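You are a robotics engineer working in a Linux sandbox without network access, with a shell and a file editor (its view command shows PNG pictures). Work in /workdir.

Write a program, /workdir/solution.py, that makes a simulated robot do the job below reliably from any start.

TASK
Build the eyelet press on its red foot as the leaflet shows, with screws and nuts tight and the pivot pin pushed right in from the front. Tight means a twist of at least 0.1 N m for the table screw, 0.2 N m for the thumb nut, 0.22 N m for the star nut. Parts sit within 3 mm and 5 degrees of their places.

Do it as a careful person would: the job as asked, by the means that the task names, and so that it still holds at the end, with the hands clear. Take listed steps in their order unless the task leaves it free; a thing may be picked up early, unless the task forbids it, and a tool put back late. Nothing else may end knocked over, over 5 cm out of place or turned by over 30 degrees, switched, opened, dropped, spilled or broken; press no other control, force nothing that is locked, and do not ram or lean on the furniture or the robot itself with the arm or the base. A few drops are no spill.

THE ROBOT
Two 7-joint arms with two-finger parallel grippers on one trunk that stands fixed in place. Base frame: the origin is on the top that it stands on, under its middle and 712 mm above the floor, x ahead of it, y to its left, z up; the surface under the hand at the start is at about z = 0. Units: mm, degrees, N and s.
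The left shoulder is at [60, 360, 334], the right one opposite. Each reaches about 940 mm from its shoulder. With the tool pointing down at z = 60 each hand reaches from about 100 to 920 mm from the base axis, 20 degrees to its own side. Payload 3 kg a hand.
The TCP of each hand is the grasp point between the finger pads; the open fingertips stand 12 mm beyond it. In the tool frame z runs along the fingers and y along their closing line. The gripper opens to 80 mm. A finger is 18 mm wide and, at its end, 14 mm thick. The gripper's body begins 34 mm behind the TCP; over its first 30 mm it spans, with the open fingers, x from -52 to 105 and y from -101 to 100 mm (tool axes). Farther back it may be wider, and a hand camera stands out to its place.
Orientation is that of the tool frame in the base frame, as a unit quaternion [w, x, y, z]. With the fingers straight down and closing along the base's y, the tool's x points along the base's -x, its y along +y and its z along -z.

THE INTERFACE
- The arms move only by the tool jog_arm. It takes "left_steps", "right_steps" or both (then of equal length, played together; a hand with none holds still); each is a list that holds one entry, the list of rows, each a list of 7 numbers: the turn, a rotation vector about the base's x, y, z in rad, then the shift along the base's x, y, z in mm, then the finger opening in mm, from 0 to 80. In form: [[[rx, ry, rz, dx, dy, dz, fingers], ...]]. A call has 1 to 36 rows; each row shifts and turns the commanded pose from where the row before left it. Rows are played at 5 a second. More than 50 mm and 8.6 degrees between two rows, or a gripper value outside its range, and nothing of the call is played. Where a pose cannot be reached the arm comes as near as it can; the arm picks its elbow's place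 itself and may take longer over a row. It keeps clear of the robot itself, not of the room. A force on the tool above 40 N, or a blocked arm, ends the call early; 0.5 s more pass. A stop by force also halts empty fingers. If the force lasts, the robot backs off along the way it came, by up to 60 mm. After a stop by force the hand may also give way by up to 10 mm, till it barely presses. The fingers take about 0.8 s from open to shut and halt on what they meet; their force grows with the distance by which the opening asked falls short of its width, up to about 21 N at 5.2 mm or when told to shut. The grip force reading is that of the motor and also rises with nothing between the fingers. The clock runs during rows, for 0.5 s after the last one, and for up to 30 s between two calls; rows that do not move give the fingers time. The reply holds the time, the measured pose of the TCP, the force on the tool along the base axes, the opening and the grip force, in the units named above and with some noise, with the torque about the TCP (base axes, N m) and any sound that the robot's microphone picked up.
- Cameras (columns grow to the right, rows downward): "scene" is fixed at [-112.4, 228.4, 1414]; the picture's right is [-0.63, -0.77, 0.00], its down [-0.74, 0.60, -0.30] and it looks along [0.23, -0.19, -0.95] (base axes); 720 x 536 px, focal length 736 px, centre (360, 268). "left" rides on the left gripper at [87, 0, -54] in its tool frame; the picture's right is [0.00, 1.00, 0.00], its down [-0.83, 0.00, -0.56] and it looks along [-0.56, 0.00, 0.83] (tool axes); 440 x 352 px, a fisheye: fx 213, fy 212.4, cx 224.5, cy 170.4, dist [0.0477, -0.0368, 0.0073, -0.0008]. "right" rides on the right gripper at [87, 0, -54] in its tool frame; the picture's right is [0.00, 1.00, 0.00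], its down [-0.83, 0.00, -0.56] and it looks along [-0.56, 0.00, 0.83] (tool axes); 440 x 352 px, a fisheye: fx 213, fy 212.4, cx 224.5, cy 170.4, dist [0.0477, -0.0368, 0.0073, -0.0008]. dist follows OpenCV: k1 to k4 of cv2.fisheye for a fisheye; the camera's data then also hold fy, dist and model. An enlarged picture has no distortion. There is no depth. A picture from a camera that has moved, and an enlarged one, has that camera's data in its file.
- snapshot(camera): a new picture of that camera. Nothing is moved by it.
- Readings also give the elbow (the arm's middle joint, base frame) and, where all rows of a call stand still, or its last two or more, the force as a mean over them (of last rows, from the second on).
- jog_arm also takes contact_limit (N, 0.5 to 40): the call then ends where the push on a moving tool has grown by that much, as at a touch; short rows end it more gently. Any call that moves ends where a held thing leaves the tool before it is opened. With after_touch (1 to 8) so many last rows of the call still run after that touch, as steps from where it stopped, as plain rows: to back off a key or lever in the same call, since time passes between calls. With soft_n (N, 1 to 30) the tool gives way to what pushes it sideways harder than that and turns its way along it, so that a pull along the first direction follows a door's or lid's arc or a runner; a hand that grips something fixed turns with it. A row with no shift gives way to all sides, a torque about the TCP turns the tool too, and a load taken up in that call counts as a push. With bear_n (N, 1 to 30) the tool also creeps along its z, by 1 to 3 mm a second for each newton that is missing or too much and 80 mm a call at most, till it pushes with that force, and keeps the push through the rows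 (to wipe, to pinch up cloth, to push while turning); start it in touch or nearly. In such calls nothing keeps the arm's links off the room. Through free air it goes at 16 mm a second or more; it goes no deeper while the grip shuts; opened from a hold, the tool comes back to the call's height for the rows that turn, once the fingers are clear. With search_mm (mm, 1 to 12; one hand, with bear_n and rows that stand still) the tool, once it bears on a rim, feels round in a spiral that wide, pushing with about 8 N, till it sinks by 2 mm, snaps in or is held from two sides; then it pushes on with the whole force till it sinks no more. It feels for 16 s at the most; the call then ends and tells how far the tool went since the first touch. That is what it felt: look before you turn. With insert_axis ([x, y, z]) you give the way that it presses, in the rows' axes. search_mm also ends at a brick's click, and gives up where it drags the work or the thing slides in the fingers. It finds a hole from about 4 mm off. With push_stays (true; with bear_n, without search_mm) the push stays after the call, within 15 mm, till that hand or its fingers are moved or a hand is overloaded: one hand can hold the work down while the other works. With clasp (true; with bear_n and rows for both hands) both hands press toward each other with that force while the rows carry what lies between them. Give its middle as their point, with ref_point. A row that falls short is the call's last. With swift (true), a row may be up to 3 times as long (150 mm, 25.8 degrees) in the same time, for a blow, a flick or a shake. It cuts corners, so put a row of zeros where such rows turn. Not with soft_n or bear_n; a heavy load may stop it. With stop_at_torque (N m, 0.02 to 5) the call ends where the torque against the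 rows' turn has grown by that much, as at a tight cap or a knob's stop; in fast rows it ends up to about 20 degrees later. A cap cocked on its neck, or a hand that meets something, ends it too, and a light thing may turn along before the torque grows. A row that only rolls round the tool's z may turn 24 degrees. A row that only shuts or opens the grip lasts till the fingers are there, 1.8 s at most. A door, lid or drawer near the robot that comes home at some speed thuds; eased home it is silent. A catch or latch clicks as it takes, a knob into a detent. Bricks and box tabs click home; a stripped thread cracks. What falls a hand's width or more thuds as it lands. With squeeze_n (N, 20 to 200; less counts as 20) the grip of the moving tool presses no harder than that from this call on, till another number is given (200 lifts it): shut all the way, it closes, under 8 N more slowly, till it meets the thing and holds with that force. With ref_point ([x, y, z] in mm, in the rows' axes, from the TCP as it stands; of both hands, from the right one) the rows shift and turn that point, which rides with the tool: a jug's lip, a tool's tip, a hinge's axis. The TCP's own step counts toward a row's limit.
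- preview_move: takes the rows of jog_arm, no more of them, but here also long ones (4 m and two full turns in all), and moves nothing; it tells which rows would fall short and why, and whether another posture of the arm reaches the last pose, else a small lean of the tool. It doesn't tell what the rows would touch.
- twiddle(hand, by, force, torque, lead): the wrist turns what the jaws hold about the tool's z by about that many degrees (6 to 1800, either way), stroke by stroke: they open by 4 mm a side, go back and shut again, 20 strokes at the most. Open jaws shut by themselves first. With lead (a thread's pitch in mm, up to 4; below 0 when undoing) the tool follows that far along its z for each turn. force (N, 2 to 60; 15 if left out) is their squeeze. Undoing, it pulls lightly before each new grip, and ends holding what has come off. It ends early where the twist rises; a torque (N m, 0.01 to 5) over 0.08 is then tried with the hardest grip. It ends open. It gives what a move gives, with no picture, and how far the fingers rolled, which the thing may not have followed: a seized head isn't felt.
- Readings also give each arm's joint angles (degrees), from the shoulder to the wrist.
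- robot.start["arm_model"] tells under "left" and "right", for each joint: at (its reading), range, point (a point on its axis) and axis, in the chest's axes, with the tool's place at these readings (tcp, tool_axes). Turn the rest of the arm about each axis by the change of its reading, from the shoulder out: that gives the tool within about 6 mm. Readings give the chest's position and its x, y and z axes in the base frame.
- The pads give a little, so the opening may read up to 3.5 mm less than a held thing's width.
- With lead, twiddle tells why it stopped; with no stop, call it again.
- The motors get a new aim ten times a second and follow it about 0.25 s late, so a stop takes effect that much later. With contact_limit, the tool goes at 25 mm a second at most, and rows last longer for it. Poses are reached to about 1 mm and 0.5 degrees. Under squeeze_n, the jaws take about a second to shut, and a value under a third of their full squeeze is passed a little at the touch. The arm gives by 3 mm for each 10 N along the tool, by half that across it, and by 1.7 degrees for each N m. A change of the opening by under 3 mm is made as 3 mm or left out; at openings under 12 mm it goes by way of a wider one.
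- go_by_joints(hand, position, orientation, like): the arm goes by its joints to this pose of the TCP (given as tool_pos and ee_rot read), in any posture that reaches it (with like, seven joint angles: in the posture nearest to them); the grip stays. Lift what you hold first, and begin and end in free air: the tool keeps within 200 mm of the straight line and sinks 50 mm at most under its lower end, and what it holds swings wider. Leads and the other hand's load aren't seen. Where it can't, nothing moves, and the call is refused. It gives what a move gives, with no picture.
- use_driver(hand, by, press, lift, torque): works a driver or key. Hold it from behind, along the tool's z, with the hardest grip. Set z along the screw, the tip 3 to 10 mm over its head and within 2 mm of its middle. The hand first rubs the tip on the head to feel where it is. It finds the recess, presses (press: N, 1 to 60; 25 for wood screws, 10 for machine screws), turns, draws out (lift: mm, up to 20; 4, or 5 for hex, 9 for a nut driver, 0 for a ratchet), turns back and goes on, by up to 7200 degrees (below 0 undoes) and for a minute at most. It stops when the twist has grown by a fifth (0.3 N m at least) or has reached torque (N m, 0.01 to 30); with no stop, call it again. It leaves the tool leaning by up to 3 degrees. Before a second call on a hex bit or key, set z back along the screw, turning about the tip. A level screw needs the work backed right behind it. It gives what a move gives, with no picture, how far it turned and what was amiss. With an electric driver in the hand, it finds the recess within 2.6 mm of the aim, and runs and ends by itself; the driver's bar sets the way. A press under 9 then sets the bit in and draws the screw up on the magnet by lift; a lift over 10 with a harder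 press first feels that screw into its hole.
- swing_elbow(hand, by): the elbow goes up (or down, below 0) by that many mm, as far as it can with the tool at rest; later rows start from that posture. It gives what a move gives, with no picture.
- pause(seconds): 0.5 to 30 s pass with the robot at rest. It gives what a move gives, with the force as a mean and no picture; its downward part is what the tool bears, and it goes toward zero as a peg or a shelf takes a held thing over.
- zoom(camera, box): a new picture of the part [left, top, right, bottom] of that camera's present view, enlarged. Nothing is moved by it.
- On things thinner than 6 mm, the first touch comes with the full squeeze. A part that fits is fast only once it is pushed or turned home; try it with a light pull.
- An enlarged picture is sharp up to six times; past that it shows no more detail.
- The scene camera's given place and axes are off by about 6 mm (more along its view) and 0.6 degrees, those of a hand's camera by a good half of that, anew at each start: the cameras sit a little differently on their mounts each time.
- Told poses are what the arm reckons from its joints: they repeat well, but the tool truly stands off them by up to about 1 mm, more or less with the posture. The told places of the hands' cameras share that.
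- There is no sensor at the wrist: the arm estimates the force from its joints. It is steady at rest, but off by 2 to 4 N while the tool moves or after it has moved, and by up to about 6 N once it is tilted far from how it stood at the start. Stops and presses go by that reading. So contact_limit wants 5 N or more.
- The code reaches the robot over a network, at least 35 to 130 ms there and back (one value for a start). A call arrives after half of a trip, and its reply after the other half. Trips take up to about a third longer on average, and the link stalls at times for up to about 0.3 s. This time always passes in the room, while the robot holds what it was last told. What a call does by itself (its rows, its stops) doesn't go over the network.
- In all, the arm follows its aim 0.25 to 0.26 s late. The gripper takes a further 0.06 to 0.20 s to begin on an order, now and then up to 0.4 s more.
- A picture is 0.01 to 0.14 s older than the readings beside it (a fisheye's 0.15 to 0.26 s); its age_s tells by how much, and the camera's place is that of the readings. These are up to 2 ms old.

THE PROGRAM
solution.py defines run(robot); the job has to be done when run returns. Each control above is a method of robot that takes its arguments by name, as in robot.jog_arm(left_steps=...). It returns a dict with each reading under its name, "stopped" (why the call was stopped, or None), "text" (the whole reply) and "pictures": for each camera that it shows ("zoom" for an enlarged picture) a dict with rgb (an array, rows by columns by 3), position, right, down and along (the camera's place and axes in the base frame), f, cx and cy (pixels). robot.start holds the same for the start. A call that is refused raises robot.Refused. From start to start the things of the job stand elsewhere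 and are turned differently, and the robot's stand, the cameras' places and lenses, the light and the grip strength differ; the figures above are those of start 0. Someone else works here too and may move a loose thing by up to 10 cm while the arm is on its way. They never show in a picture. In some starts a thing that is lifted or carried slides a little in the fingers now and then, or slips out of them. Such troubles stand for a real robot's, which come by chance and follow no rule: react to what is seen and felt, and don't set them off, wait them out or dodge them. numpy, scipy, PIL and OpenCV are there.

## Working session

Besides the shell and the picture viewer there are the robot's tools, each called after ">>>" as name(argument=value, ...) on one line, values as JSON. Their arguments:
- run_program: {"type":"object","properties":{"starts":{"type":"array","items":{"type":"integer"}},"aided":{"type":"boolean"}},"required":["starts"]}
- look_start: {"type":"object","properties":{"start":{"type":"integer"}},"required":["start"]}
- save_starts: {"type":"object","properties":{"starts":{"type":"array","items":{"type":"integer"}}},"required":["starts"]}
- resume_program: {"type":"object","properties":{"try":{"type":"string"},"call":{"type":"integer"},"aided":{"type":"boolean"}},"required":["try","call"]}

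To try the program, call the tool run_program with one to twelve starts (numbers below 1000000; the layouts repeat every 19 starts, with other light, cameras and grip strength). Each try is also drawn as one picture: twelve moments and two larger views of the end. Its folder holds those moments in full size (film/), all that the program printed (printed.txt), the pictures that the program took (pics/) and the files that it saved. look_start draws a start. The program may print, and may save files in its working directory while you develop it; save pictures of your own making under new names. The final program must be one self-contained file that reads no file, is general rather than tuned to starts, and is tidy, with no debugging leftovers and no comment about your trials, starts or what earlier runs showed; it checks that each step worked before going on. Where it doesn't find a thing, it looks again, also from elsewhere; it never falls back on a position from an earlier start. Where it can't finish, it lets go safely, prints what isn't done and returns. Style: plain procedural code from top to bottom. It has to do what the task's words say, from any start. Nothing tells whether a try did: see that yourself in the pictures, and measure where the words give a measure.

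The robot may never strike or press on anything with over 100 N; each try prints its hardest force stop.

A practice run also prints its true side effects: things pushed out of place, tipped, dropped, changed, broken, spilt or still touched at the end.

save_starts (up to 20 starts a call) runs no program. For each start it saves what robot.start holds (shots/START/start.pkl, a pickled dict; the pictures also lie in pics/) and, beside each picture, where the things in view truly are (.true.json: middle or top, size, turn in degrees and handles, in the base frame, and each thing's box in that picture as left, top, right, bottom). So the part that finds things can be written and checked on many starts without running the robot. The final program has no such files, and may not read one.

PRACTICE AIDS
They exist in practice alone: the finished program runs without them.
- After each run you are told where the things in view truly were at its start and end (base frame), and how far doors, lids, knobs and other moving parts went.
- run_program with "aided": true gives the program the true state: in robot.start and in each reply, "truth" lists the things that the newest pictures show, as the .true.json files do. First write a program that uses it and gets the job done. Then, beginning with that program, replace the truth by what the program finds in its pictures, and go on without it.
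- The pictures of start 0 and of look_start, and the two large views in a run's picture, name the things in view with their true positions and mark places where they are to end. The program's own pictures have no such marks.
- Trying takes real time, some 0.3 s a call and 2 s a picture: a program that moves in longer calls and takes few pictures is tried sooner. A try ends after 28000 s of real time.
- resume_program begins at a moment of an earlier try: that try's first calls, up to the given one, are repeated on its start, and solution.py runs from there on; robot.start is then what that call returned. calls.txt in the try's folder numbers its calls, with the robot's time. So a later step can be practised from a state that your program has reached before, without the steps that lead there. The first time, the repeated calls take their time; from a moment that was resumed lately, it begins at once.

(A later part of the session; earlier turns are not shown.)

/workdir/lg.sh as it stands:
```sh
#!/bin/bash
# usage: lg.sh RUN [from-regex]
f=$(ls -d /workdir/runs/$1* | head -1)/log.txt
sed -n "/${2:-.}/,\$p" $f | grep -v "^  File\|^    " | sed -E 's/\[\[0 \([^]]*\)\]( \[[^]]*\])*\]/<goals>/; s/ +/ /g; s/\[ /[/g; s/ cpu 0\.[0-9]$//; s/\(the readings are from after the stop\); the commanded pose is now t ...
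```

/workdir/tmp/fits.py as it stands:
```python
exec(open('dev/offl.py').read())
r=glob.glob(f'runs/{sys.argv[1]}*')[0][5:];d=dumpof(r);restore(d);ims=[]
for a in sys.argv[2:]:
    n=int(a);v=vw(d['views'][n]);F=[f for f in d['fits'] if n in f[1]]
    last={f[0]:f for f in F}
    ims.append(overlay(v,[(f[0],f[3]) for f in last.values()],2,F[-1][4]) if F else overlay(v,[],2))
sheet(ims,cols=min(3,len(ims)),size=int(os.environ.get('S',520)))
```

```bash
cd /workdir && ls runs | tail -12; grep -n "TROUBLE" runs/036_start*/log.txt | cut -c1-170
```

```text
034_start11
034_start13
034_start6
035_start13
036_start38
036_start39
036_start43
036_start45
036_start48
036_start50
036_start54
036_start55
runs/036_start39/log.txt:44:[156 164s] TROUBLE mount table the right arm was stopped on its way
runs/036_start39/log.txt:101:[345 378s] TROUBLE mount screw2 the left hand was stopped: stopped in row 10 (left hand): the held thing left the tool; the commanded pose is
runs/036_start39/log.txt:131:[467 470s] TROUBLE mount screw2 the hand met something while lining up
runs/036_start39/log.txt:138:[474 486s] TROUBLE mount screw2 the left hand was stopped: stopped in row 4 (left hand): the force on the tool passed its limit at 40 N (the 
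runs/036_start39/log.txt:149:[485 504s] TROUBLE mount screw2 the hand met something while lining up
runs/036_start39/log.txt:161:[496 520s] TROUBLE mount screw2 the hand met something while lining up
runs/036_start39/log.txt:184:[521 578s] TROUBLE mount screw2 the screw2 did not go home
runs/036_start43/log.txt:450:[1132 1858s] TROUBLE mount collar the collar is not where it was
runs/036_start43/log.txt:464:[1232 1952s] TROUBLE mount collar the collar is not where it was
runs/036_start43/log.txt:478:[1332 2048s] TROUBLE mount collar the collar is not where it was
runs/036_start43/log.txt:492:[1432 2143s] TROUBLE mount collar the collar is not where it was
runs/036_start43/log.txt:506:[1533 2241s] TROUBLE mount collar the collar is not where it was
runs/036_start43/log.txt:520:[1633 2336s] TROUBLE mount collar the collar is not where it was
runs/036_start43/log.txt:544:[1686 2434s] TROUBLE mount ram the left hand fell short
runs/036_start43/log.txt:667:[2055 2931s] TROUBLE mount pin the left hand fell short
runs/036_start43/log.txt:675:[2154 2984s] TROUBLE mount pin the pin is not in its seat
runs/036_start43/log.txt:686:[2245 3023s] TROUBLE mount pin no way to take the pin
runs/036_start43/log.txt:697:[2333 3058s] TROUBLE mount pin no way to take the pin
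runs/036_start43/log.txt:708:[2421 3095s] TROUBLE mount pin no way to take the pin
runs/036_start43/log.txt:719:[2509 3133s] TROUBLE mount pin no way to take the pin
runs/036_start45/log.txt:46:[159 170s] TROUBLE mount table the table is not where it was
runs/036_start48/log.txt:107:[285 390s] TROUBLE run_down screw2 the screw2 did not go down its thread
runs/036_start48/log.txt:297:[850 1286s] TROUBLE mount guide the guide is not where it was
runs/036_start50/log.txt:146:[399 532s] TROUBLE run_down screw1 no way to turn the screw1
runs/036_start50/log.txt:160:[491 600s] TROUBLE run_down screw1 no way to turn the screw1
runs/036_start50/log.txt:174:[579 659s] TROUBLE run_down screw1 no way to turn the screw1
runs/036_start50/log.txt:188:[667 717s] TROUBLE run_down screw1 no way to turn the screw1
runs/036_start50/log.txt:202:[755 774s] TROUBLE run_down screw1 no way to turn the screw1
runs/036_start50/log.txt:216:[843 832s] TROUBLE run_down screw1 no way to turn the screw1
runs/036_start54/log.txt:238:[740 1067s] TROUBLE mount anvil the anvil is not where it was
runs/036_start54/log.txt:254:[1002 1179s] TROUBLE mount anvil not found: anvil
runs/036_start54/log.txt:270:[1260 1282s] TROUBLE mount anvil not found: anvil
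runs/036_start54/log.txt:286:[1518 1386s] TROUBLE mount anvil not found: anvil
runs/036_start54/log.txt:302:[1776 1488s] TROUBLE mount anvil not found: anvil
runs/036_start54/log.txt:318:[2034 1590s] TROUBLE mount anvil not found: anvil
runs/036_start54/log.txt:327:[2040 1635s] TROUBLE mount guide the left hand was stopped: stopped in row 17 (left hand): the arm was blocked; the commanded pose is now the
runs/036_start54/log.txt:365:[2235 1800s] TROUBLE mount guide the guide did not slide along
runs/036_start54/log.txt:382:[2495 1908s] TROUBLE mount guide not found: anvil
runs/036_start54/log.txt:398:[2753 2013s] TROUBLE mount guide not found: anvil
runs/036_start54/log.txt:414:[3011 2120s] TROUBLE mount guide not found: anvil
runs/036_start54/log.txt:430:[3269 2228s] TROUBLE mount guide not found: anvil
runs/036_start54/log.txt:595:[3628 2848s] TROUBLE mount collar the collar is not where it was
runs/036_start54/log.txt:607:[3890 2965s] TROUBLE mount collar not found: anvil
runs/036_start54/log.txt:627:[4069 3066s] TROUBLE mount collar the collar is not where it was
runs/036_start54/log.txt:648:[4251 3174s] TROUBLE mount collar the collar is not where it was
runs/036_start54/log.txt:661:[4512 3287s] TROUBLE mount collar not found: anvil
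runs/036_start54/log.txt:673:[4770 3393s] TROUBLE mount collar not found: anvil
runs/036_start54/log.txt:773:[5013 3804s] TROUBLE mount lever the right hand was stopped: stopped in row 6 (right hand): the held thing left the tool; the commanded pose 
runs/036_start54/log.txt:787:[5277 3936s] TROUBLE mount lever not found: anvil, lever
runs/036_start54/log.txt:799:[5535 4069s] TROUBLE mount lever not found: lever
runs/036_start54/log.txt:813:[5793 4203s] TROUBLE mount lever not found: anvil, lever
runs/036_start54/log.txt:825:[6051 4336s] TROUBLE mount lever not found: anvil
runs/036_start55/log.txt:187:[538 810s] TROUBLE drive screw1 the left hand was stopped: stopped in row 8 (left hand): the arm was blocked; the commanded pose is now the m
runs/036_start55/log.txt:206:[615 845s] TROUBLE drive screw1 the left hand was stopped: stopped in row 13 (left hand): the arm was blocked; the commanded pose is now the 
runs/036_start55/log.txt:245:[746 969s] TROUBLE drive screw1 the tip of the driver is not to be seen
runs/036_start55/log.txt:250:[761 986s] TROUBLE drive screw1 the tip of the driver is not to be seen
runs/036_start55/log.txt:346:[1052 1340s] TROUBLE put_back driver the left hand fell short
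runs/036_start55/log.txt:352:[1059 1359s] TROUBLE put_back driver the left hand fell short
```

```bash
cd /workdir && W=260 ./lg.sh 036_start39 "MARK stock" | head -90
```

```text
[135 93s] MARK stock
[135 93s] plan_move table <dict> <goals> [(0.0 0 0.0 | 0 0.0 0)] 25.00 None 36 -> <right tilt 45 cost 10 28 wait 30 at (181.7 279.0 17.1 | -11.5 45.0 0) top [182. 201. 159.]> cpu 7.0
[142 135s] fit table [90] d [1.51 0.09 -0. ] [-0. 0. -0.31] score 0.61 sight 0.63
[144 141s] fit table [91] d [0.22 -0.22 -0.01] [0. 0. -0.15] score 0.69 sight 1.00
[153 153s] fit table [92] hold d [-0.07 0.34 -0. ] [-0.05 0.01 0.01] score 0.65 sight 0.53
[155 162s] take table <right tilt 45 cost 10 28 wait 30 at (181.7 279.0 17.1 | -11.5 45.0 0) top [182. 201. 159.]> -> None
[155 162s] MARK held table
[156 164s] > go_by_joints stopped (right hand): the held thing left the tool; the commanded pose is now the measured one
[156 164s] bring right <goals> [(0.0 0 0.0 | 0 0.0 0)] 25.00 RAISED Blocked('the right arm was stopped on its way')
[156 164s] TROUBLE mount table the right arm was stopped on its way
[156 164s] MARK trouble
[158 165s] fit table [93] d [-1.23 1.05 -0. ] [0. -0. -0.46] score 0.12 sight 1.00
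[248 200s] fit tray [101, 160, 130, 117, 145] d [0.29 -0.11 0.01] [0. -0. -0.02] score 0.62 sight 4.02
[248 200s] fit driver [103, 118, 132, 147, 161] d [0.02 0.1 -0. ] [-0. -0. 0.23] score 0.11 sight 3.99
[248 200s] fit anvil [101, 117, 160, 130, 145] d [-0.31 -0.38 -0. ] [0. -0. -0.] score 0.60 sight 5.00
[248 200s] fit guide [97, 157, 128, 114, 143] d [-0.07 0. 0. ] [0. 0. 0.02] score 0.56 sight 4.00
[248 200s] fit thumb [96, 113, 157, 127, 142] d [-0.22 -0.01 -0. ] [-0. -0. -0.] score 0.71 sight 5.00
[248 200s] fit tube [110, 122, 137, 151] d [-0.27 -0.21 -0. ] [-0. -0. 0.09] score 0.64 sight 3.04
[248 200s] fit arm [103, 118, 132, 147] d [0.38 0.05 -0. ] [-0. -0. -0.18] score 0.54 sight 4.00
[248 200s] fit spring [103, 157, 118, 132, 147] d [-0.31 0.12 -0. ] [-0. -0. -0.] score 0.05 sight 5.00
[248 200s] fit collar [133, 147, 104, 119] d [-0.05 -0.02 -0. ] [-0. 0. -0.] score 0.75 sight 3.16
[248 200s] fit star [95, 113, 126, 141, 156] d [-0.14 -0.1 0. ] [0. -0. -0.1] score 0.61 sight 4.59
[248 200s] fit lever [107, 117, 134, 149, 164] d [0.09 -0.11 0. ] [-0. -0. 0.03] score 0.53 sight 3.80
[248 200s] found driver (256.0 31.7 10.7 | -85.1 3.3 0) 0.57* 0.01 0.00 0.00
[248 200s] found table (307.9 176.3 0 | 27.2 0 0) 0.80* 0.40 0.34 0.28
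[248 200s] found spring (269.1 222.9 0.7 | 0 0.0 0) 0.51* 0.35 0.00 0.00
[248 200s] refresh -> None cpu 11.7
[248 200s] plan_move table <dict> <goals> [(0.0 0 0.0 | 0 0.0 0)] 25.00 None 36 -> <right tilt 15 cost 6 25 wait -45 at (323.9 184.6 15.7 | -152.8 15.0 0) top [324. 185. 161.]> cpu 2.3
[254 221s] fit table [168] d [0.02 -0.67 0. ] [0. 0. 0.12] score 0.64 sight 0.66
[256 227s] fit table [169] d [-0.58 -0.72 0.01] [-0. 0. 0.02] score 0.51 sight 0.20
[265 239s] fit table [170] hold d [0.06 0.02 0. ] [-0. 0.01 -0.02] score 0.00 sight 0.00
[267 247s] take table <right tilt 15 cost 6 25 wait -45 at (323.9 184.6 15.7 | -152.8 15.0 0) top [324. 185. 161.]> -> None
[267 247s] MARK held table
[270 251s] fit table [171] hold d [0.21 0.21 -0.27] [-0.05 0.04 -0.11] score 0.65 sight 0.62
[271 256s] bring right <goals> [(0.0 0 0.0 | 0 0.0 0)] 25.00 -> <right tilt 15 cost 4 0 wait -45 at (333.7 46.7 36.3 | 90.0 14.8 0) top [334. 47. 161.]>
[274 258s] fit table [173] hold d [-0. 0.14 0.21] [-0.02 -0.93 -0.06] score 0.73 sight 0.62
[274 258s] fit table [172, 173] hold d [0.37 0.24 -0.07] [-0.03 -0.17 -0.07] score 0.78 sight 1.27
[275 258s] fit foot [172, 173, 174] d [-0.17 0.21 0.04] [-0. -0. -0.03] score 0.55 sight 0.43
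[281 266s] aim right table (0.0 0 0.0 | 0 0 0) [-0. -0. -1.] -> (333.8 47.3 36.3 | -90.1 -15.0 -180.0)
[282 267s] push_home right table (333.8 47.3 36.3 | -90.1 -15.0 -180.0) [-0. -0. -1.] -> True
[282 267s] left -0.7138574058222034
[287 276s] fit table [175, 176] d [-0.43 -0.11 0.34] [-0.03 -0.03 -0.2 ] score 0.79 sight 2.00
[287 276s] MARK mount table
[287 276s] plan_move screw1 <dict> <24> [(0.0 0 0.0 | 0 0.0 0)] 25.00 None 36 -> <right tilt 0 cost 3 4 wait -45 at (395.8 -171.3 35.0 | 0 0 0) top [396. -171. 160.]> cpu 2.5
[291 284s] fit screw1 [177] d [-0.01 -0.65 -0. ] [0. 0. 0.] score 0.53 sight 0.65
[293 289s] fit screw1 [178] d [0.43 -0.2 0. ] [-0. -0. 0.] score 0.61 sight 0.63
[302 301s] fit screw1 [179] hold d [-0.09 -0.01 -0. ] [-0. -0.01 -0. ] score 0.34 sight 0.22
[304 308s] take screw1 <right tilt 0 cost 3 4 wait -45 at (395.8 -171.3 35.0 | 0 0 0) top [396. -171. 160.]> -> None
[304 308s] MARK held screw1
[308 316s] fit screw1 [180] hold d [-0.06 -0.04 -0.62] [0.02 -0.12 -0. ] score 0.30 sight 0.45
[309 321s] bring right <24> [(0.0 0 0.0 | 0 0.0 0)] 25.00 -> <right tilt 0 cost 1 0 wait -45 at (333.3 92.5 42.9 | -149.9 0.2 0) top [333. 92. 168.]>
[312 322s] fit screw1 [182] hold d [-0.05 -0.04 -0.65] [0.02 -0.09 -0. ] score 0.51 sight 0.45
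[312 322s] fit screw1 [181, 182] hold d [-0.41 -0.09 -0.01] [0.04 -0.01 -0. ] score 0.46 sight 0.90
[313 322s] fit foot [181, 182, 183] d [0.2 -0.87 0.01] [-0. 0. -0.05] score 0.57 sight 0.48
[319 330s] aim right screw1 (0.0 0 0 | -60.0 0 0.0) [-0. -0. -1.] -> (333.9 91.7 42.9 | 30.0 -0.2 180.0)
[320 332s] > jog_arm stopped in row 10 (right hand): the force on the tool changed by as much as was asked; the commanded pose now lies on the row's line, as far along as the tool got
[320 332s] push_home right screw1 (333.9 91.7 42.9 | 30.0 -0.2 180.0) [-0. -0. -1.] -> True
[320 332s] left 0.2130697197533138
[325 340s] fit screw1 [184, 185] d [0.24 -0.25 0.17] [0.06 0.18 0. ] score 0.54 sight 1.20
[325 340s] MARK mount screw1
[325 340s] plan_move screw2 <dict> <24> [(0.0 0 0.0 | 0 0.0 0)] 25.00 None 36 -> <left tilt 0 cost 1 1 wait -45 at (395.8 -214.5 35.0 | 150.0 0 0) top [396. -215. 160.]>
[334 359s] fit screw2 [186] d [1.14 0.38 -0. ] [-0. 0. 0.] score 0.61 sight 0.65
[336 364s] fit screw2 [187] d [-0.19 -0.25 -0. ] [0. -0. -0.] score 0.55 sight 0.63
[343 374s] fit screw2 [188] hold d [0.1 -0.02 0. ] [0. -0. 0.] score 0.40 sight 0.22
[345 378s] > jog_arm stopped in row 10 (left hand): the held thing left the tool; the commanded pose is now the measured one
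[345 378s] take screw2 <left tilt 0 cost 1 1 wait -45 at (395.8 -214.5 35.0 | 150.0 0 0) top [396. -215. 160.]> RAISED Blocked('the left hand was stopped: stopped in row 10 (left hand): the held thing left the tool; the commanded pose is now the measured one')
[345 378s] TROUBLE mount screw2 the left hand was stopped: stopped in row 10 (left hand): the held thing left the tool; the commanded pose is now the measured one
[345 378s] MARK trouble
[348 383s] fit screw2 [189] d [2.82 -2.05 -0. ] [0. 0. -0.04] score 0.50 sight 0.67
[438 418s] fit tray [197, 256, 226, 213, 241] d [0.16 -0.07 0.01] [0. -0. -0.01] score 0.63 sight 4.07
[438 418s] fit driver [199, 214, 228, 243, 257] d [-0.01 -0.15 -0. ] [0. -0. 0.03] score 0.53 sight 4.00
[438 418s] fit anvil [197, 213, 256, 226, 241] d [-0.33 -0.43 -0. ] [0. -0. -0.] score 0.60 sight 5.00
[438 418s] fit guide [193, 253, 224, 210, 239] d [-0.14 0.02 0. ] [0. 0. 0.01] score 0.56 sight 4.00
[438 418s] fit thumb [192, 209, 253, 223, 238] d [-0.23 0.01 -0. ] [-0. -0. -0.] score 0.71 sight 5.00
[438 418s] fit tube [206, 218, 233, 247] d [-0.27 -0.22 -0. ] [-0. 0. 0.07] score 0.64 sight 2.62
[438 418s] fit arm [199, 214, 228, 243] d [0.42 0.05 -0. ] [-0. -0. -0.22] score 0.54 sight 4.00
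[438 418s] fit spring [253, 200, 215, 229, 243] d [-0.03 0.18 0. ] [-0. 0. 0.] score 0.45 sight 5.00
[438 418s] fit collar [229, 243, 200, 215] d [-0.06 -0.07 -0. ] [-0. 0. -0.] score 0.76 sight 3.16
[438 418s] fit star [191, 209, 222, 237, 252] d [-0.16 0.05 0. ] [0. -0. -0.13] score 0.62 sight 4.59
[438 418s] fit lever [203, 213, 230, 245, 260] d [0.01 -0.07 0. ] [-0. -0. 0.03] score 0.54 sight 3.91
[438 418s] refresh -> None cpu 5.1
[438 418s] plan_move screw2 <dict> <24> [(0.0 0 0.0 | 0 0.0 0)] 25.00 None 36 -> <left tilt 0 cost 1 1 wait -45 at (399.6 -216.4 35.0 | 30.0 0 0) top [400. -216. 160.]>
[444 431s] fit screw2 [264] d [-0.29 -0.16 -0. ] [-0. 0. -0.] score 0.51 sight 0.65
[446 437s] fit screw2 [265] d [-0.4 -0.22 -0. ] [0. -0. 0.] score 0.30 sight 0.63
[455 449s] fit screw2 [266] hold d [-0.22 0.05 -0. ] [-0.01 0. 0. ] score 0.21 sight 0.22
[457 455s] take screw2 <left tilt 0 cost 1 1 wait -45 at (399.6 -216.4 35.0 | 30.0 0 0) top [400. -216. 160.]> -> None
[457 455s] MARK held screw2
[461 462s] fit screw2 [267] hold d [-0.08 -0.03 -6.8 ] [0. -0.03 -0. ] score 0.25 sight 0.45
[461 462s] fit screw2 [267] hold d [-0.13 0.02 -0.03] [-0. -0.01 0. ] score 0.04 sight 0.45
[461 462s] SLID screw2 (-0.1 0 -6.8 | 0 0 0)
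```

```bash
cd /workdir && W=220 ./lg.sh 036_start39 "SLID screw2" | head -64; python tmp/fits.py 036_start39 189 265 266 267 269 272
```

```text
[461 462s] SLID screw2 (-0.1 0 -6.8 | 0 0 0)
[462 468s] bring left <24> [(0.0 0 0.0 | 0 0.0 0)] 25.00 -> <left tilt -0 cost 1 0 wait -45 at (333.5 36.3 43.2 | -119.9 -0.4 0) top [333. 36. 168.]>
[465 469s] fit screw2 [269] hold d [-0.04 0.01 -0.42] [-0. -0.11 0. ] score 0.31 sight 0.45
[465 469s] fit screw2 [268, 269] hold d [-0.17 0.03 -0.01] [-0.01 0. 0. ] score 0.28 sight 0.90
[466 469s] fit foot [268, 269, 270] d [0.29 0.09 0.01] [0. 0. 0.03] score 0.39 sight 0.09
[467 470s] > jog_arm stopped in row 3 (left hand): the force on the tool changed by as much as was asked; the commanded pose now lies on the row's line, as far along as the tool got
[467 470s] aim left screw2 (0 0 0 | -30.0 0 0.0) [-0. -0. -1.] RAISED Trouble('the hand met something while lining up')
[467 470s] TROUBLE mount screw2 the hand met something while lining up
[467 470s] MARK trouble
[469 477s] MARK held screw2
[472 479s] fit screw2 [271] hold d [-0.03 -0.02 -3.09] [0. 0. -0.] score 0.21 sight 0.46
[472 479s] fit screw2 [271] hold d [0.01 -0.03 0. ] [0. -0. -0.] score 0.19 sight 0.45
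[473 484s] bring left <24> [(0.0 0 0.0 | 0 0.0 0)] 25.00 -> <left tilt -0 cost 10 0 wait -45 at (333.6 36.5 36.4 | -119.9 -0.4 0) top [334. 37. 161.]>
[474 486s] > jog_arm stopped in row 4 (left hand): the force on the tool passed its limit at 40 N 
[474 486s] TROUBLE mount screw2 the left hand was stopped: stopped in row 4 (left hand): the force on the tool passed its limit at 40 N 
[474 486s] MARK trouble
[476 492s] MARK held screw2
[479 496s] fit screw2 [272] hold d [-0.05 -0.02 0.01] [0. -0.14 -0. ] score 0.40 sight 0.45
[480 501s] bring left <24> [(0.0 0 0.0 | 0 0.0 0)] 25.00 -> <left tilt -0 cost 20 0 wait -45 at (333.9 36.5 36.4 | -44.9 -0.4 0) top [334. 37. 161.]>
[483 502s] fit screw2 [274] hold d [0.08 -0.01 6.28] [0. 0.07 -0. ] score 0.27 sight 0.45
[483 502s] fit screw2 [274] hold d [0. -0.02 0. ] [0.01 -0. -0. ] score 0.33 sight 0.45
[483 502s] fit screw2 [273, 274] hold d [-0.06 -0.1 -0. ] [0.02 -0. -0. ] score 0.32 sight 0.90
[484 502s] fit foot [273, 274, 275] d [0.72 0.46 0.01] [0. -0. 0.07] score 0.61 sight 0.45
[485 504s] > jog_arm stopped in row 2 (left hand): the force on the tool changed by as much as was asked; the commanded pose now lies on the row's line, as far along as the tool got
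[485 504s] aim left screw2 (0 0 0 | 45.0 0 0.0) [-0. -0. -1.] RAISED Trouble('the hand met something while lining up')
[485 504s] TROUBLE mount screw2 the hand met something while lining up
[485 504s] MARK trouble
[487 510s] MARK held screw2
[490 512s] fit screw2 [276] hold d [0.06 -0.02 5.39] [-0. 0.04 -0. ] score 0.15 sight 0.45
[490 512s] fit screw2 [276] hold d [-0.02 0.01 -0. ] [-0. 0. -0.] score 0.32 sight 0.45
[491 518s] bring left <24> [(0.0 0 0.0 | 0 0.0 0)] 25.00 -> <left tilt -0 cost 20 0 wait -45 at (333.9 36.6 36.4 | -44.9 -0.4 0) top [334. 37. 161.]>
[494 519s] fit screw2 [278] hold d [0.01 -0.02 5.06] [0. -0.11 -0. ] score 0.17 sight 0.45
[494 519s] fit screw2 [278] hold d [-0.04 -0. -0.01] [0. 0. -0.] score 0.22 sight 0.45
[494 519s] fit screw2 [277, 278] hold d [-0.23 -0.03 -0.01] [0. 0. -0.] score 0.26 sight 0.90
[495 519s] fit foot [277, 278, 279] d [0.82 0.27 0.01] [0. -0. 0.09] score 0.59 sight 0.45
[496 520s] > jog_arm stopped in row 3 (left hand): the force on the tool changed by as much as was asked; the commanded pose now lies on the row's line, as far along as the tool got
[496 520s] aim left screw2 (0 0 0 | 45.0 0 0.0) [-0. -0. -1.] RAISED Trouble('the hand met something while lining up')
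[496 520s] TROUBLE mount screw2 the hand met something while lining up
[496 520s] MARK trouble
[498 526s] MARK held screw2
[501 529s] fit screw2 [280] hold d [0.06 0. 7.99] [-0. -0.1 0. ] score 0.18 sight 0.45
[501 529s] fit screw2 [280] hold d [-0.04 0. -0.01] [0. -0. -0.] score 0.43 sight 0.45
[502 534s] bring left <24> [(0.0 0 0.0 | 0 0.0 0)] 25.00 -> <left tilt -0 cost 20 0 wait -45 at (333.7 36.8 36.4 | -44.9 -0.4 0) top [334. 37. 161.]>
[505 536s] fit screw2 [282] hold d [0. -0.03 -0.38] [0.01 0.03 0. ] score 0.29 sight 0.45
[505 536s] fit screw2 [281, 282] hold d [-0. -0.02 0. ] [0. -0. 0.] score 0.28 sight 0.90
[506 536s] fit foot [281, 282, 283] d [0.88 0.26 0.01] [0. -0. 0.05] score 0.60 sight 0.46
[512 543s] aim left screw2 (0 0 0 | 45.0 0 0.0) [-0. -0. -1.] -> (334.7 37.1 36.4 | 135.1 0.4 180.0)
[513 544s] > jog_arm stopped in row 4 (left hand): the force on the tool changed by as much as was asked; the commanded pose now lies on the row's line, as far along as the tool got
[514 554s] > jog_arm the left tool went since the first touch: [-2.7, 2.4, -9.1] / stopped in row 5 (left hand): it sank and bears again, or is held from two sides; the commanded pose is now the measured one
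[514 554s] pushed, left 3.7
[515 555s] > jog_arm stopped in row 3 (left hand): the force on the tool changed by as much as was asked; the commanded pose now lies on the row's line, as far along as the tool got
[516 565s] > jog_arm the left tool went since the first touch: [5.6, -0.2, 0.1] / stopped in row 5 (left hand): the force on the tool passed its limit at 41 N 
[516 565s] pushed, left 3.8
[517 566s] > jog_arm stopped in row 3 (left hand): the force on the tool changed by as much as was asked; the commanded pose now lies on the row's line, as far along as the tool got
[518 572s] > jog_arm the left tool went since the first touch: [3.2, -2.0, 0.1] / stopped in row 5 (left hand): the force on the tool passed its limit at 40 N 
[518 572s] pushed, left 4.0
[519 573s] > jog_arm stopped in row 3 (left hand): the force on the tool changed by as much as was asked; the commanded pose now lies on the row's line, as far along as the tool got
[520 577s] > jog_arm the left tool went since the first touch: [3.0, -0.7, 0.0] / stopped in row 5 (left hand): the force on the tool passed its limit at 45 N 
[520 577s] pushed, left 3.8
[520 577s] push_home left screw2 (334.7 37.1 36.4 | 135.1 0.4 180.0) [-0. -0. -1.] -> False
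[521 578s] TROUBLE mount screw2 the screw2 did not go home
[521 578s] MARK trouble
[521 578s] Traceback (most recent call last):
<run_path>.Trouble: gave up on the screw2
```

View /workdir/tmp/a.png

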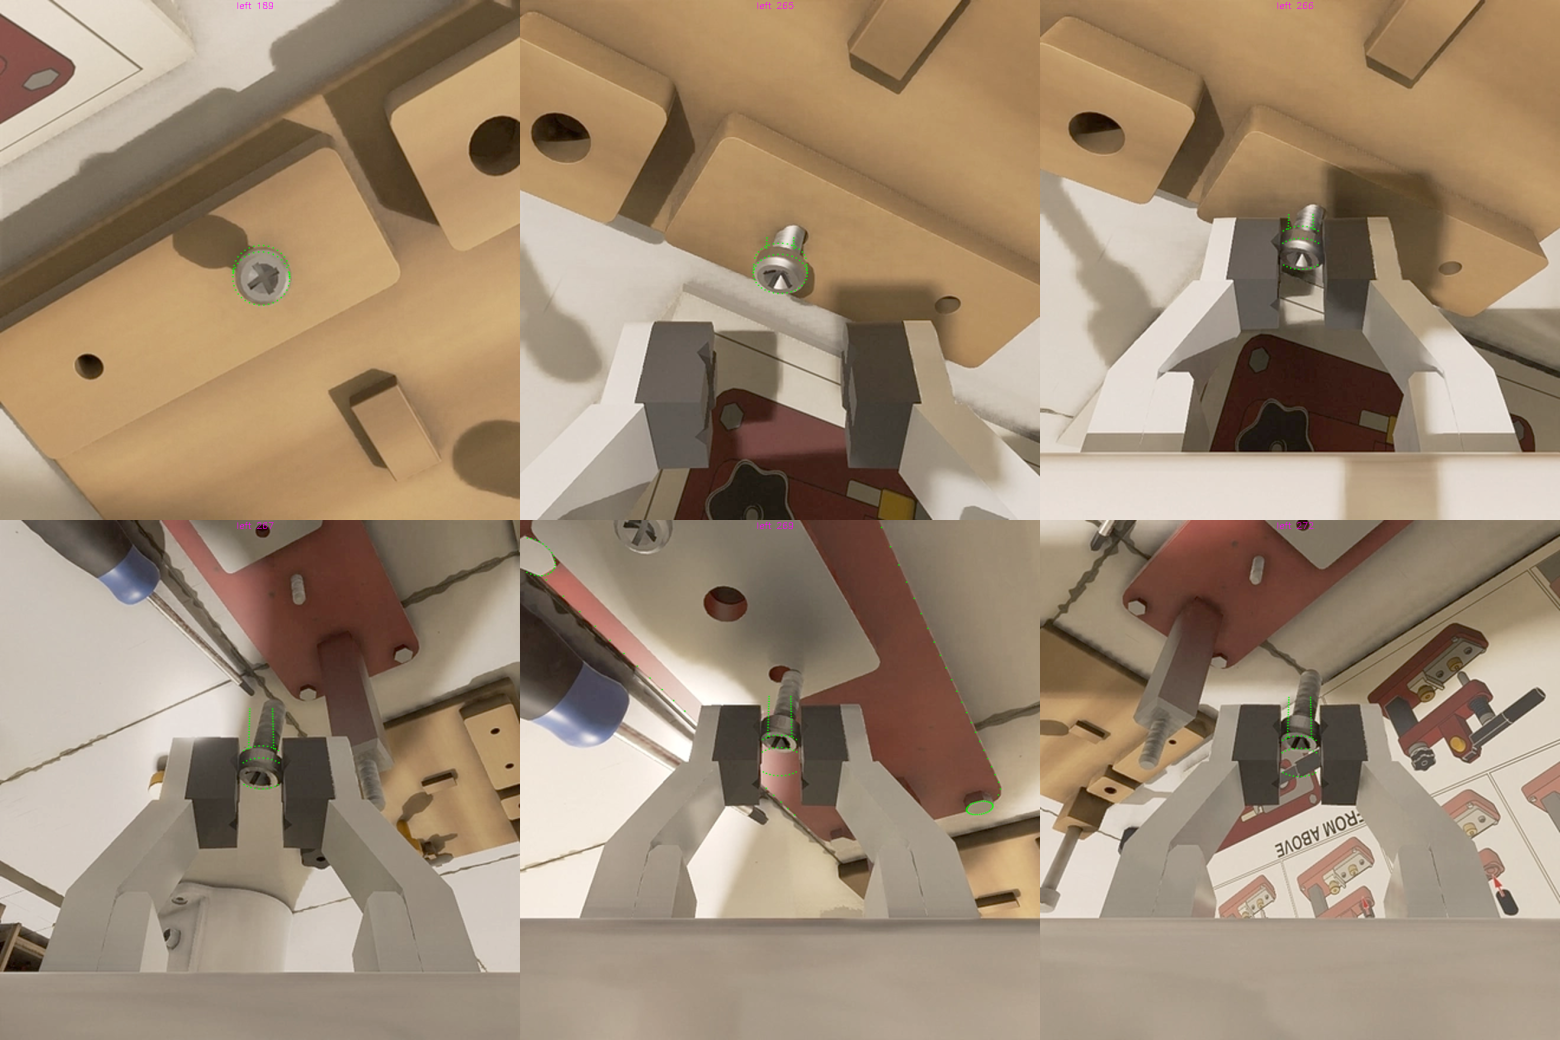

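```bash
cd /workdir && sed -n '440,452p;536,548p;655,690p' runs/036_start43/log.txt | sed -E 's/\[\[0 \([^]]*\)\]( \[[^]]*\])*\]/<goals>/; s/ +/ /g' | cut -c1-260; grep -n "fan\|REFUSED\|refused" runs/036_start43/log.txt | cut -c1-200 | head -20; ls runs/036_start43
```

```text
[1120 1808s] left -2.6989211353763807
[1125 1815s] fit spring [258, 259] d [ 0.03 -0.88 -2.02] [ 1.07 -0.22 0.01] score 0.48 sight 1.01
[1125 1815s] MARK mount spring
[1125 1815s] plan_move collar <dict> <24> [(0.0 0.0 0.0 | 0.0 0.0 0.0)] 25.50 None 36 -> None cpu 9.9
[1125 1815s] plan_move collar <dict> <32> {limit=36} -> <right tilt -30 cost 15 35 wait 30 at (160.9 267.3 16.6 | 135.0 -30.0 0.0) top [239. 267. 158.]> cpu 9.4
[1125 1815s] plan_move collar <dict> <24> [(0.0 0.0 0.0 | 0.0 0.0 0.0)] 25.50 None 36 -> <right tilt 30 cost 1 10 wait 30 at (280.0 180.0 16.6 | -135.0 30.0 0.0) top [280. 180. 162.]> cpu 48.1
[1125 1815s] plan_slide collar <dict> 20.24 -> <right tilt 55 cost 15 0 wait 30 at (174.4 259.4 22.3 | -30.0 55.0 -0.0) top [174. 182. 164.]> cpu 3.0
[1130 1852s] fit collar [260] d [-1.3 0.06 -0. ] [ 0. -0. -0.02] score 0.62 sight 1.00
[1132 1858s] fit collar [261] d [ 0.79 0.06 -0. ] [-0. 0. 0.] score 0.42 sight 0.06
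[1132 1858s] slide collar <right tilt 55 cost 15 0 wait 30 at (174.4 259.4 22.3 | -30.0 55.0 -0.0) top [174. 182. 164.]> RAISED Trouble('the collar is not where it was')
[1132 1858s] TROUBLE mount collar the collar is not where it was
[1132 1858s] MARK trouble
[1225 1907s] fit tray [269, 286, 299, 314, 329] d [ 0.49 -0.31 0.01] [ 0. -0. -0.02] score 0.66 sight 4.23
[1675 2409s] fit ram [655] hold d [ 1.3 0.03 -0.84] [-0.03 0.75 0. ] score 0.51 sight 0.71
[1675 2409s] fit ram [655] hold d [ 0.03 0.12 -0.01] [-0.05 0.02 0. ] score 0.37 sight 0.71
[1675 2409s] SLID ram (0.3 -0.0 -0.8 | -0.0 0.7 -0.0)
[1675 2409s] fit ram [654, 655] hold d [ 0.04 -0.06 -0. ] [-0.01 0.01 0. ] score 0.40 sight 1.20
[1676 2409s] fit arm [654, 655, 656] d [ 0.91 0.12 -1.5 ] [-1.17 -0.16 0.27] score 0.49 sight 1.45
[1682 2417s] aim left ram (0.0 0.0 0.0 | 150.0 0.0 0.0) [-0. -0. -1.] -> (334.9 -33.5 140.8 | -120.3 -15.3 -178.9) cpu 0.6
[1684 2427s] push_home left ram (334.9 -33.5 140.8 | -120.3 -15.3 -178.9) [-0. -0. -1.] -> True cpu 0.0
[1684 2427s] left -1.1674425480310617
[1686 2434s] TROUBLE mount ram the left hand fell short
[1686 2434s] MARK trouble
[1779 2477s] fit tray [664, 681, 694, 709, 724] d [ 0.26 -0.31 0.01] [ 0. -0. -0.13] score 0.66 sight 4.34
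[1779 2477s] fit driver [659, 721, 677, 691, 706] d [-0.15 -0.42 -0. ] [ 0. -0. -0.18] score 0.54 sight 5.00
[1779 2477s] fit star [681, 694, 664, 724, 709] d [-0.03 -0.32 0.01] [ 0. -0. 0.05] score 0.70 sight 3.62
[2033 2902s] fit pin [766] hold d [ 0.01 -0.17 0.14] [ 0.01 0.29 -0.06] score 0.67 sight 0.73
[2034 2904s] bring left <goals> [(0.0 -41.0 0.0 | 0.0 0.0 0.0) (0.0 0.0 0.0 | 0.0 0.0 0.0)] 25 -> <left tilt -0 cost 4 0 wait 0 at (308.2 -85.2 147.1 | 179.6 -0.1 0.0) top [267. -85. 192.]> cpu 0.1
[2037 2906s] fit pin [768] hold d [ 0.03 -0.06 -0.07] [ 0. 0.06 -0.05] score 0.49 sight 0.64
[2037 2906s] fit pin [767, 768] hold d [-0.02 -0.08 -0. ] [ 0. 0.01 -0.08] score 0.53 sight 1.28
[2038 2906s] fit arm [767, 768, 769] d [ 0.71 1.55 -2.38] [-0.83 0.3 0.35] score 0.53 sight 0.41
[2046 2914s] fit pin [771] hold d [-0.01 -0.15 -0.03] [ 0. 0.1 -0.05] score 0.61 sight 0.55
[2046 2914s] fit pin [770, 771] hold d [-0.08 -0.29 -0.01] [ 0.01 0.01 -0.11] score 0.62 sight 1.08
[2047 2914s] fit arm [770, 771, 772] d [ 0.73 1.64 -2.16] [-0.75 0.28 0.37] score 0.39 sight 0.52
[2051 2919s] aim left pin (0.0 0.0 0.0 | 0.0 0.0 -0.0) [ 1. -0. -0.] -> (309.7 -83.2 145.7 | -0.2 0.4 179.2) cpu 0.5
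[2052 2924s] > jog_arm stopped in row 23 (left hand): the force on the tool changed by as much as was asked; the commanded pose now lies on the row's line, as far along as the tool got
[2052 2924s] push_home left pin (309.7 -83.2 145.7 | -0.2 0.4 179.2) [ 1. -0. -0.] -> True cpu 0.0
[2053 2926s] left -0.6130509700857368
[2055 2931s] TROUBLE mount pin the left hand fell short
[2055 2931s] MARK trouble
[2147 2972s] fit tray [780, 797, 810, 825, 840] d [ 0.29 -0.05 0.01] [ 0. -0. -0.26] score 0.67 sight 4.51
[2147 2972s] fit driver [775, 837, 793, 807, 826, 822] d [-0.03 -0.48 -0. ] [ 0. -0. -0.17] score 0.53 sight 6.00
[2147 2972s] fit collar [837, 777, 795, 809, 827, 823] d [0.04 0.26 0. ] [-0. -0. 0.] score 0.57 sight 6.00
[2147 2972s] refresh -> None cpu 5.1
[2154 2984s] fit pin [848, 849] d [ 0.64 1.66 -0.27] [ 0.01 -0.08 -0.63] score 0.17 sight 0.41
[2154 2984s] fit pin [848, 849] d [ 1.53 2.43 -3.19] [ 0.03 -2.34 -0.58] score 0.43 sight 0.40
[2154 2984s] TROUBLE mount pin the pin is not in its seat
[2154 2984s] MARK trouble
[2245 3023s] fit tray [857, 874, 887, 902, 917] d [ 0.27 -0.11 0.01] [ 0. -0. -0.21] score 0.68 sight 4.35
[2245 3023s] fit driver [852, 914, 870, 884, 888, 899] d [-0.11 -0.51 -0. ] [ 0. -0. -0.16] score 0.53 sight 6.00
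[2245 3023s] fit collar [914, 854, 872, 886, 904, 885, 900] d [0.03 0.13 0. ] [-0. -0. 0.] score 0.61 sight 7.00
[2245 3023s] refresh -> None cpu 5.1
[2245 3023s] plan_move pin <dict> <goals> [(0.0 -41.0 0.0 | 0.0 0.0 0.0) (0.0 0.0 0.0 | 0.0 0.0 0.0)] 25 None 36 -> None cpu 0.4
[2245 3023s] plan_move pin <dict> <goals> [(0.0 -41.0 0.0 | 0.0 0.0 0.0) (0.0 0.0 0.0 | 0.0 0.0 0.0)] 25 None 55 -> None cpu 0.4
[2245 3023s] make_room pin <goals> 55 <function fetch.<locals>.plan_for at 0x7f9716007560> -> False cpu 0.0
[2245 3023s] plan_move pin <dict> <goals> [(0.0 -41.0 0.0 | 0.0 0.0 0.0) (0.0 0.0 0.0 | 0.0 0.0 0.0)] 25 None 90 -> None cpu 0.4
[2245 3023s] make_room pin <goals> 90 <function fetch.<locals>.plan_for at 0x7f97160044a0> -> False cpu 0.0
[2245 3023s] TROUBLE mount pin no way to take the pin
[2245 3023s] MARK trouble
[2333 3058s] fit tray [932, 949, 962, 977, 992] d [ 0.19 -0.1 0.01] [ 0. -0. -0.21] score 0.68 sight 4.34
[2333 3058s] fit driver [927, 989, 945, 959, 974] d [-0.1 -0.37 -0. ] [ 0. -0. -0.17] score 0.55 sight 5.00
[2333 3058s] fit collar [989, 929, 947, 961, 975] d [0.07 0.21 0. ] [-0. -0. -0.] score 0.53 sight 5.00
3:[94 39s]    found fan (455.7 337.1 0.4 | -0.4 0.0 -0.0) 0.39* 0.39 0.37 0.27
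22:[133 92s]    fit fan [18, 19, 31, 32, 45, 46, 59, 60, 73, 74]  d [ 1.57  2.4  -0.  ] [-0.   -0.    0.94] score 0.32 sight 5.81
529:[1656 2385s] REFUSED go_by_joints it found no way there; nothing moved
530:[1656 2385s]    refused left [  63.9   64.5    8.3   34.3  -12.8   67.7 -158.6] [ 53.24  24.75   5.8   83.16  -2.39  49.58 -22.48] other [-43.5 -30.   -1.1 115.   -0.4  95.    0.4] (461.8 -283.3 3
555:[1790 2502s] REFUSED go_by_joints it found no way there; nothing moved
556:[1790 2502s]    refused left [ 29.79  17.15   8.52  92.06  -9.06  86.73 -89.95] [  70.18   48.1     4.85   71.02   -4.12   61.05 -127.  ] other [  0.3 -30.   -0.2 115.   -0.2  94.9   0.1] (274.3 -
calls.txt
dump.pkl
film
film.png
log.txt
pics
printed.txt
solution.py
```

```bash
cd /workdir && python tmp/fits.py 036_start43 260 261; grep -n "take \|bring " runs/036_start43/log.txt | sed -E 's/\[\[0 \([^]]*\)\]( \[[^]]*\])*\]/<goals>/; s/ +/ /g; s/\[\(0.0 0.0 0.0 \| 0.0 0.0 0.0\)\]//' | cut -c1-170; sed -n '1683,1688p;2053,2057p' runs/036_start43/calls.txt | cut -c1-250; ls runs/036_start43/film; cat runs/036_start43/printed.txt | tail -5
```

```text
40:[151 159s] take table <right tilt 15 cost 6 23 wait -45 at (148.0 68.8 15.7 | -37.9 15.0 -0.0) top [203. 124. 157.]> -> None cpu 0.2
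43:[156 170s] bring right <goals>  25.00 -> <right tilt 15 cost 4 0 wait -45 at (333.7 -52.6 36.1 | -90.1 15.4 -0.0) top [334. -53. 161.]> cpu 0.3
57:[189 227s] take screw1 <left tilt 0 cost 1 1 wait -45 at (415.9 -269.0 35.0 | -3.7 -0.0 0.0) top [ 416. -269. 160.]> -> None cpu 0.2
60:[194 241s] bring left <24>  25.00 -> <left tilt 0 cost 1 0 wait -45 at (334.2 -7.3 43.0 | 119.8 0.0 0.0) top [334. -7. 168.]> cpu 0.5
77:[226 295s] take screw2 <left tilt 0 cost 1 1 wait -45 at (413.2 -312.1 35.0 | -33.7 -0.0 0.0) top [ 413. -312. 160.]> -> None cpu 0.2
80:[231 309s] bring left <24>  25.00 -> <left tilt -0 cost 1 0 wait -45 at (334.1 -63.3 43.4 | 119.8 -0.0 -0.0) top [334. -63. 168.]> cpu 0.4
177:[476 739s] take driver <left tilt 0 cost 4 4 wait -45 at (182.1 -49.8 15.5 | 86.2 -3.4 0.0) top [135. -97. 140.]> -> None cpu 0.3
186:[504 789s] bring right <24> [(0.0 0.0 0.0 | 0.0 0.0 0.0) (0.0 0.0 0.0 | 0.0 0.0 50.0) (0.0 0.0 0.0 | 0.0 0.0 100.0) (0.0 0.0 0.0 | 0.0 0.0 150.0) (0.0 0.0 0.0 | 0.0 0
206:[563 862s] bring right <24> [(0.0 0.0 0.0 | 0.0 0.0 0.0) (0.0 0.0 0.0 | 0.0 0.0 50.0) (0.0 0.0 0.0 | 0.0 0.0 100.0) (0.0 0.0 0.0 | 0.0 0.0 150.0) (0.0 0.0 0.0 | 0.0 0
230:[643 974s] bring left <9> -> <left tilt 1 cost 5 0 wait -45 at (182.1 -49.1 16.5 | 84.1 -2.7 0.1) top [135. -96. 141.]> cpu 0.3
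239:[668 1030s] take anvil <left tilt -15 cost 6 11 wait 30 at (163.6 -253.6 35.7 | -119.9 -15.0 0.0) top [ 218. -199. 177.]> -> None cpu 0.2
242:[672 1040s] bring left <24>  26.50 -> <left tilt -15 cost 1 0 wait 30 at (333.5 -36.0 43.7 | -105.2 -14.9 -0.0) top [334. -36. 170.]> cpu 0.3
256:[705 1112s] take guide <right tilt 30 cost 1 15 wait -45 at (257.0 70.8 16.9 | 176.0 30.0 -0.0) top [257. 71. 162.]> -> None cpu 0.2
259:[709 1120s] bring right <goals>  26.50 -> <right tilt 30 cost 2 0 wait -45 at (333.8 -85.7 36.8 | 90.0 30.2 -0.0) top [334. -86. 163.]> cpu 0.1
273:[744 1180s] take thumb <left tilt 0 cost 3 3 wait 30 at (227.6 -227.7 18.5 | -90.0 0.0 0.0) top [ 228. -228. 144.]> -> None cpu 0.2
276:[749 1191s] bring left <24> [(0.0 0.0 4.5 | 0.0 0.0 0.0)] 20.50 -> <left tilt -0 cost 0 0 wait 30 at (333.8 -98.2 47.7 | 119.8 -0.1 0.0) top [334. -98. 153.]> cpu 0.4
373:[988 1553s] take tube <right tilt 15 cost 1 10 wait -45 at (361.0 114.4 60.2 | -166.1 15.0 0.0) top [361. 114. 198.]> -> None cpu 0.2
378:[992 1561s] bring right <goals> [(0.0 0.0 13.0 | 0.0 0.0 0.0)] 94.50 -> <right tilt 15 cost 2 0 wait -45 at (333.1 -151.9 80.6 | -0.2 14.7 -0.1) top [ 333. -152. 228.
393:[1026 1634s] take lever <right tilt 0 cost 9 21 wait -45 at (404.6 -85.7 26.0 | 92.1 -2.3 -0.4) top [405. -86. 171.]> -> None cpu 0.2
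395:[1031 1646s] bring right <33> -> <right tilt 0 cost 1 0 wait -45 at (318.1 99.9 25.8 | 0.0 -1.2 -0.0) top [318. 100. 171.]> cpu 0.3
404:[1049 1690s] take arm <right tilt -15 cost 5 16 wait -45 at (282.0 258.3 72.2 | 92.0 -15.0 -0.0) top [282. 181. 214.]> -> None cpu 0.2
407:[1053 1697s] bring right <goals>  47.50 -> <right tilt -15 cost 6 0 wait -45 at (333.8 -84.8 152.4 | 89.9 -15.0 -0.0) top [334. -85. 240.]> cpu 0.1
421:[1087 1773s] take spring <right tilt 0 cost 7 7 wait 30 at (218.6 252.5 22.0 | 105.1 -0.0 -0.0) top [219. 175. 163.]> -> None cpu 0.2
426:[1091 1780s] bring right <24>  25.00 -> <right tilt 0 cost 1 0 wait 30 at (334.0 -34.8 124.2 | 89.8 0.2 0.0) top [334. -35. 209.]> cpu 0.8
527:[1656 2385s] take ram <left tilt 15 cost 1 8 wait -45 at (406.6 -414.0 102.2 | 131.3 15.0 -0.0) top [ 407. -414. 242.]> -> None cpu 0.5
532:[1663 2400s] bring left <24>  85.50 -> <left tilt 15 cost 1 0 wait -45 at (334.0 -35.0 143.1 | 59.7 15.1 -0.0) top [334. -35. 269.]> cpu 0.8
560:[1809 2541s] take star <left tilt 0 cost 20 20 wait 0 at (224.3 -362.7 18.0 | 157.6 -0.0 -0.0) top [ 274. -363. 163.]> -> None cpu 0.5
563:[1814 2548s] bring left <goals> [(0.0 0.0 3.0 | 0.0 0.0 0.0)] 22.00 -> <left tilt -0 cost 0 0 wait 0 at (333.5 -151.8 128.4 | -90.2 -0.3 -0.0) top [ 333. -152. 173.]>
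635:[1986 2823s] take lever <right tilt 0 cost 1 1 wait -45 at (260.4 100.5 17.3 | 179.8 1.0 0.1) top [260. 100. 162.]> -> None cpu 0.3
639:[1990 2830s] bring right <goals>  31.00 -> <right tilt 0 cost 0 0 wait -45 at (334.0 -25.3 151.0 | 89.8 0.0 0.0) top [334. -25. 222.]> cpu 0.1
653:[2029 2896s] take pin <left tilt 0 cost 5 12 wait 0 at (286.0 -403.9 22.0 | 176.3 0.0 -0.0) top [ 286. -404. 147.]> -> None cpu 1.1
656:[2034 2904s] bring left <goals> [(0.0 -41.0 0.0 | 0.0 0.0 0.0) (0.0 0.0 0.0 | 0.0 0.0 0.0)] 25 -> <left tilt -0 cost 4 0 wait 0 at (308.2 -85.2 147.1 | 179.6 -0.1 0.0
686:[2245 3023s] TROUBLE mount pin no way to take the pin
697:[2333 3058s] TROUBLE mount pin no way to take the pin
708:[2421 3095s] TROUBLE mount pin no way to take the pin
719:[2509 3133s] TROUBLE mount pin no way to take the pin
1683 2424.5 s jog_arm
1684 2426.9 s jog_arm
1685 2429.2 s jog_arm
1686 2433.8 s jog_arm
1687 2434.6 s jog_arm
1688 2437.2 s jog_arm
2053 2925.7 s jog_arm
2054 2928.3 s jog_arm
2055 2930.6 s jog_arm
2056 2931.4 s jog_arm
2057 2934.6 s jog_arm
00_0s.png
01_73s.png
02_159s.png
03_321s.png
04_493s.png
05_850s.png
06_1046s.png
07_1431s.png
08_1764s.png
09_2408s.png
10_2810s.png
11_3133s.png
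gave up on the pin
FAILED 1941, in persist
    raise Trouble(f'gave up on the {name}')
<run_path>.Trouble: gave up on the pin
```

View /workdir/runs/036_start43/film.png

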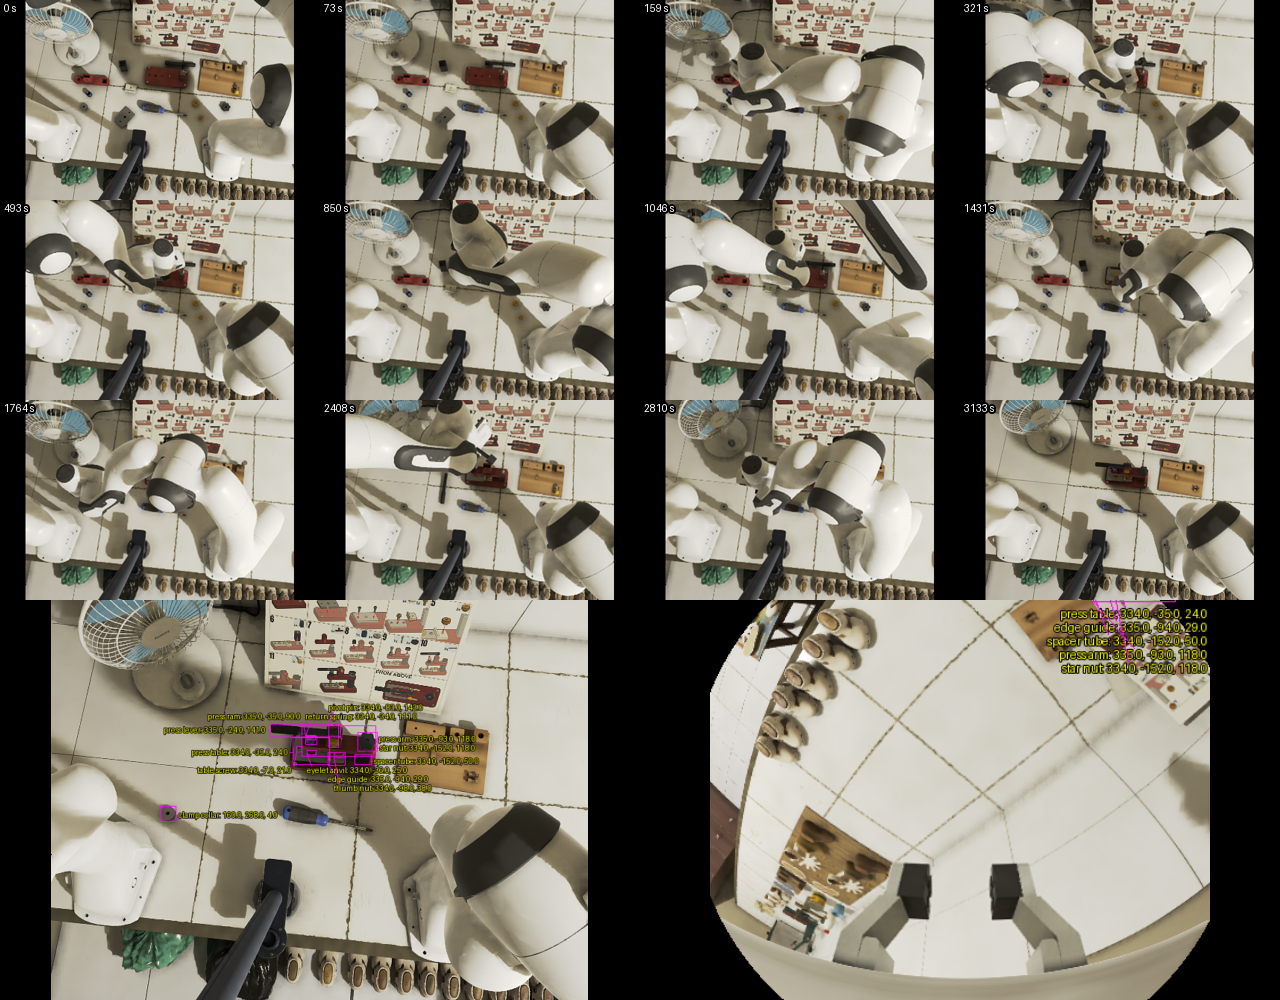

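```bash
cd /workdir && python - <<'E'
import cv2,glob,numpy as np
rows=[]
for r in ('036_start43','036_start54'):
    ims=[]
    for f in sorted(glob.glob(f'runs/{r}/film/*.png')):
        im=cv2.imread(f); c=im[0:230,0:270].copy(); cv2.putText(c,f.split('/')[-1],(5,220),0,.5,(255,0,255),1); ims.append(c)
    rows+= [np.hstack(ims[:6]),np.hstack(ims[6:12])]
cv2.imwrite('tmp/b.png',np.vstack(rows))
E
```

```text
(no output)
```

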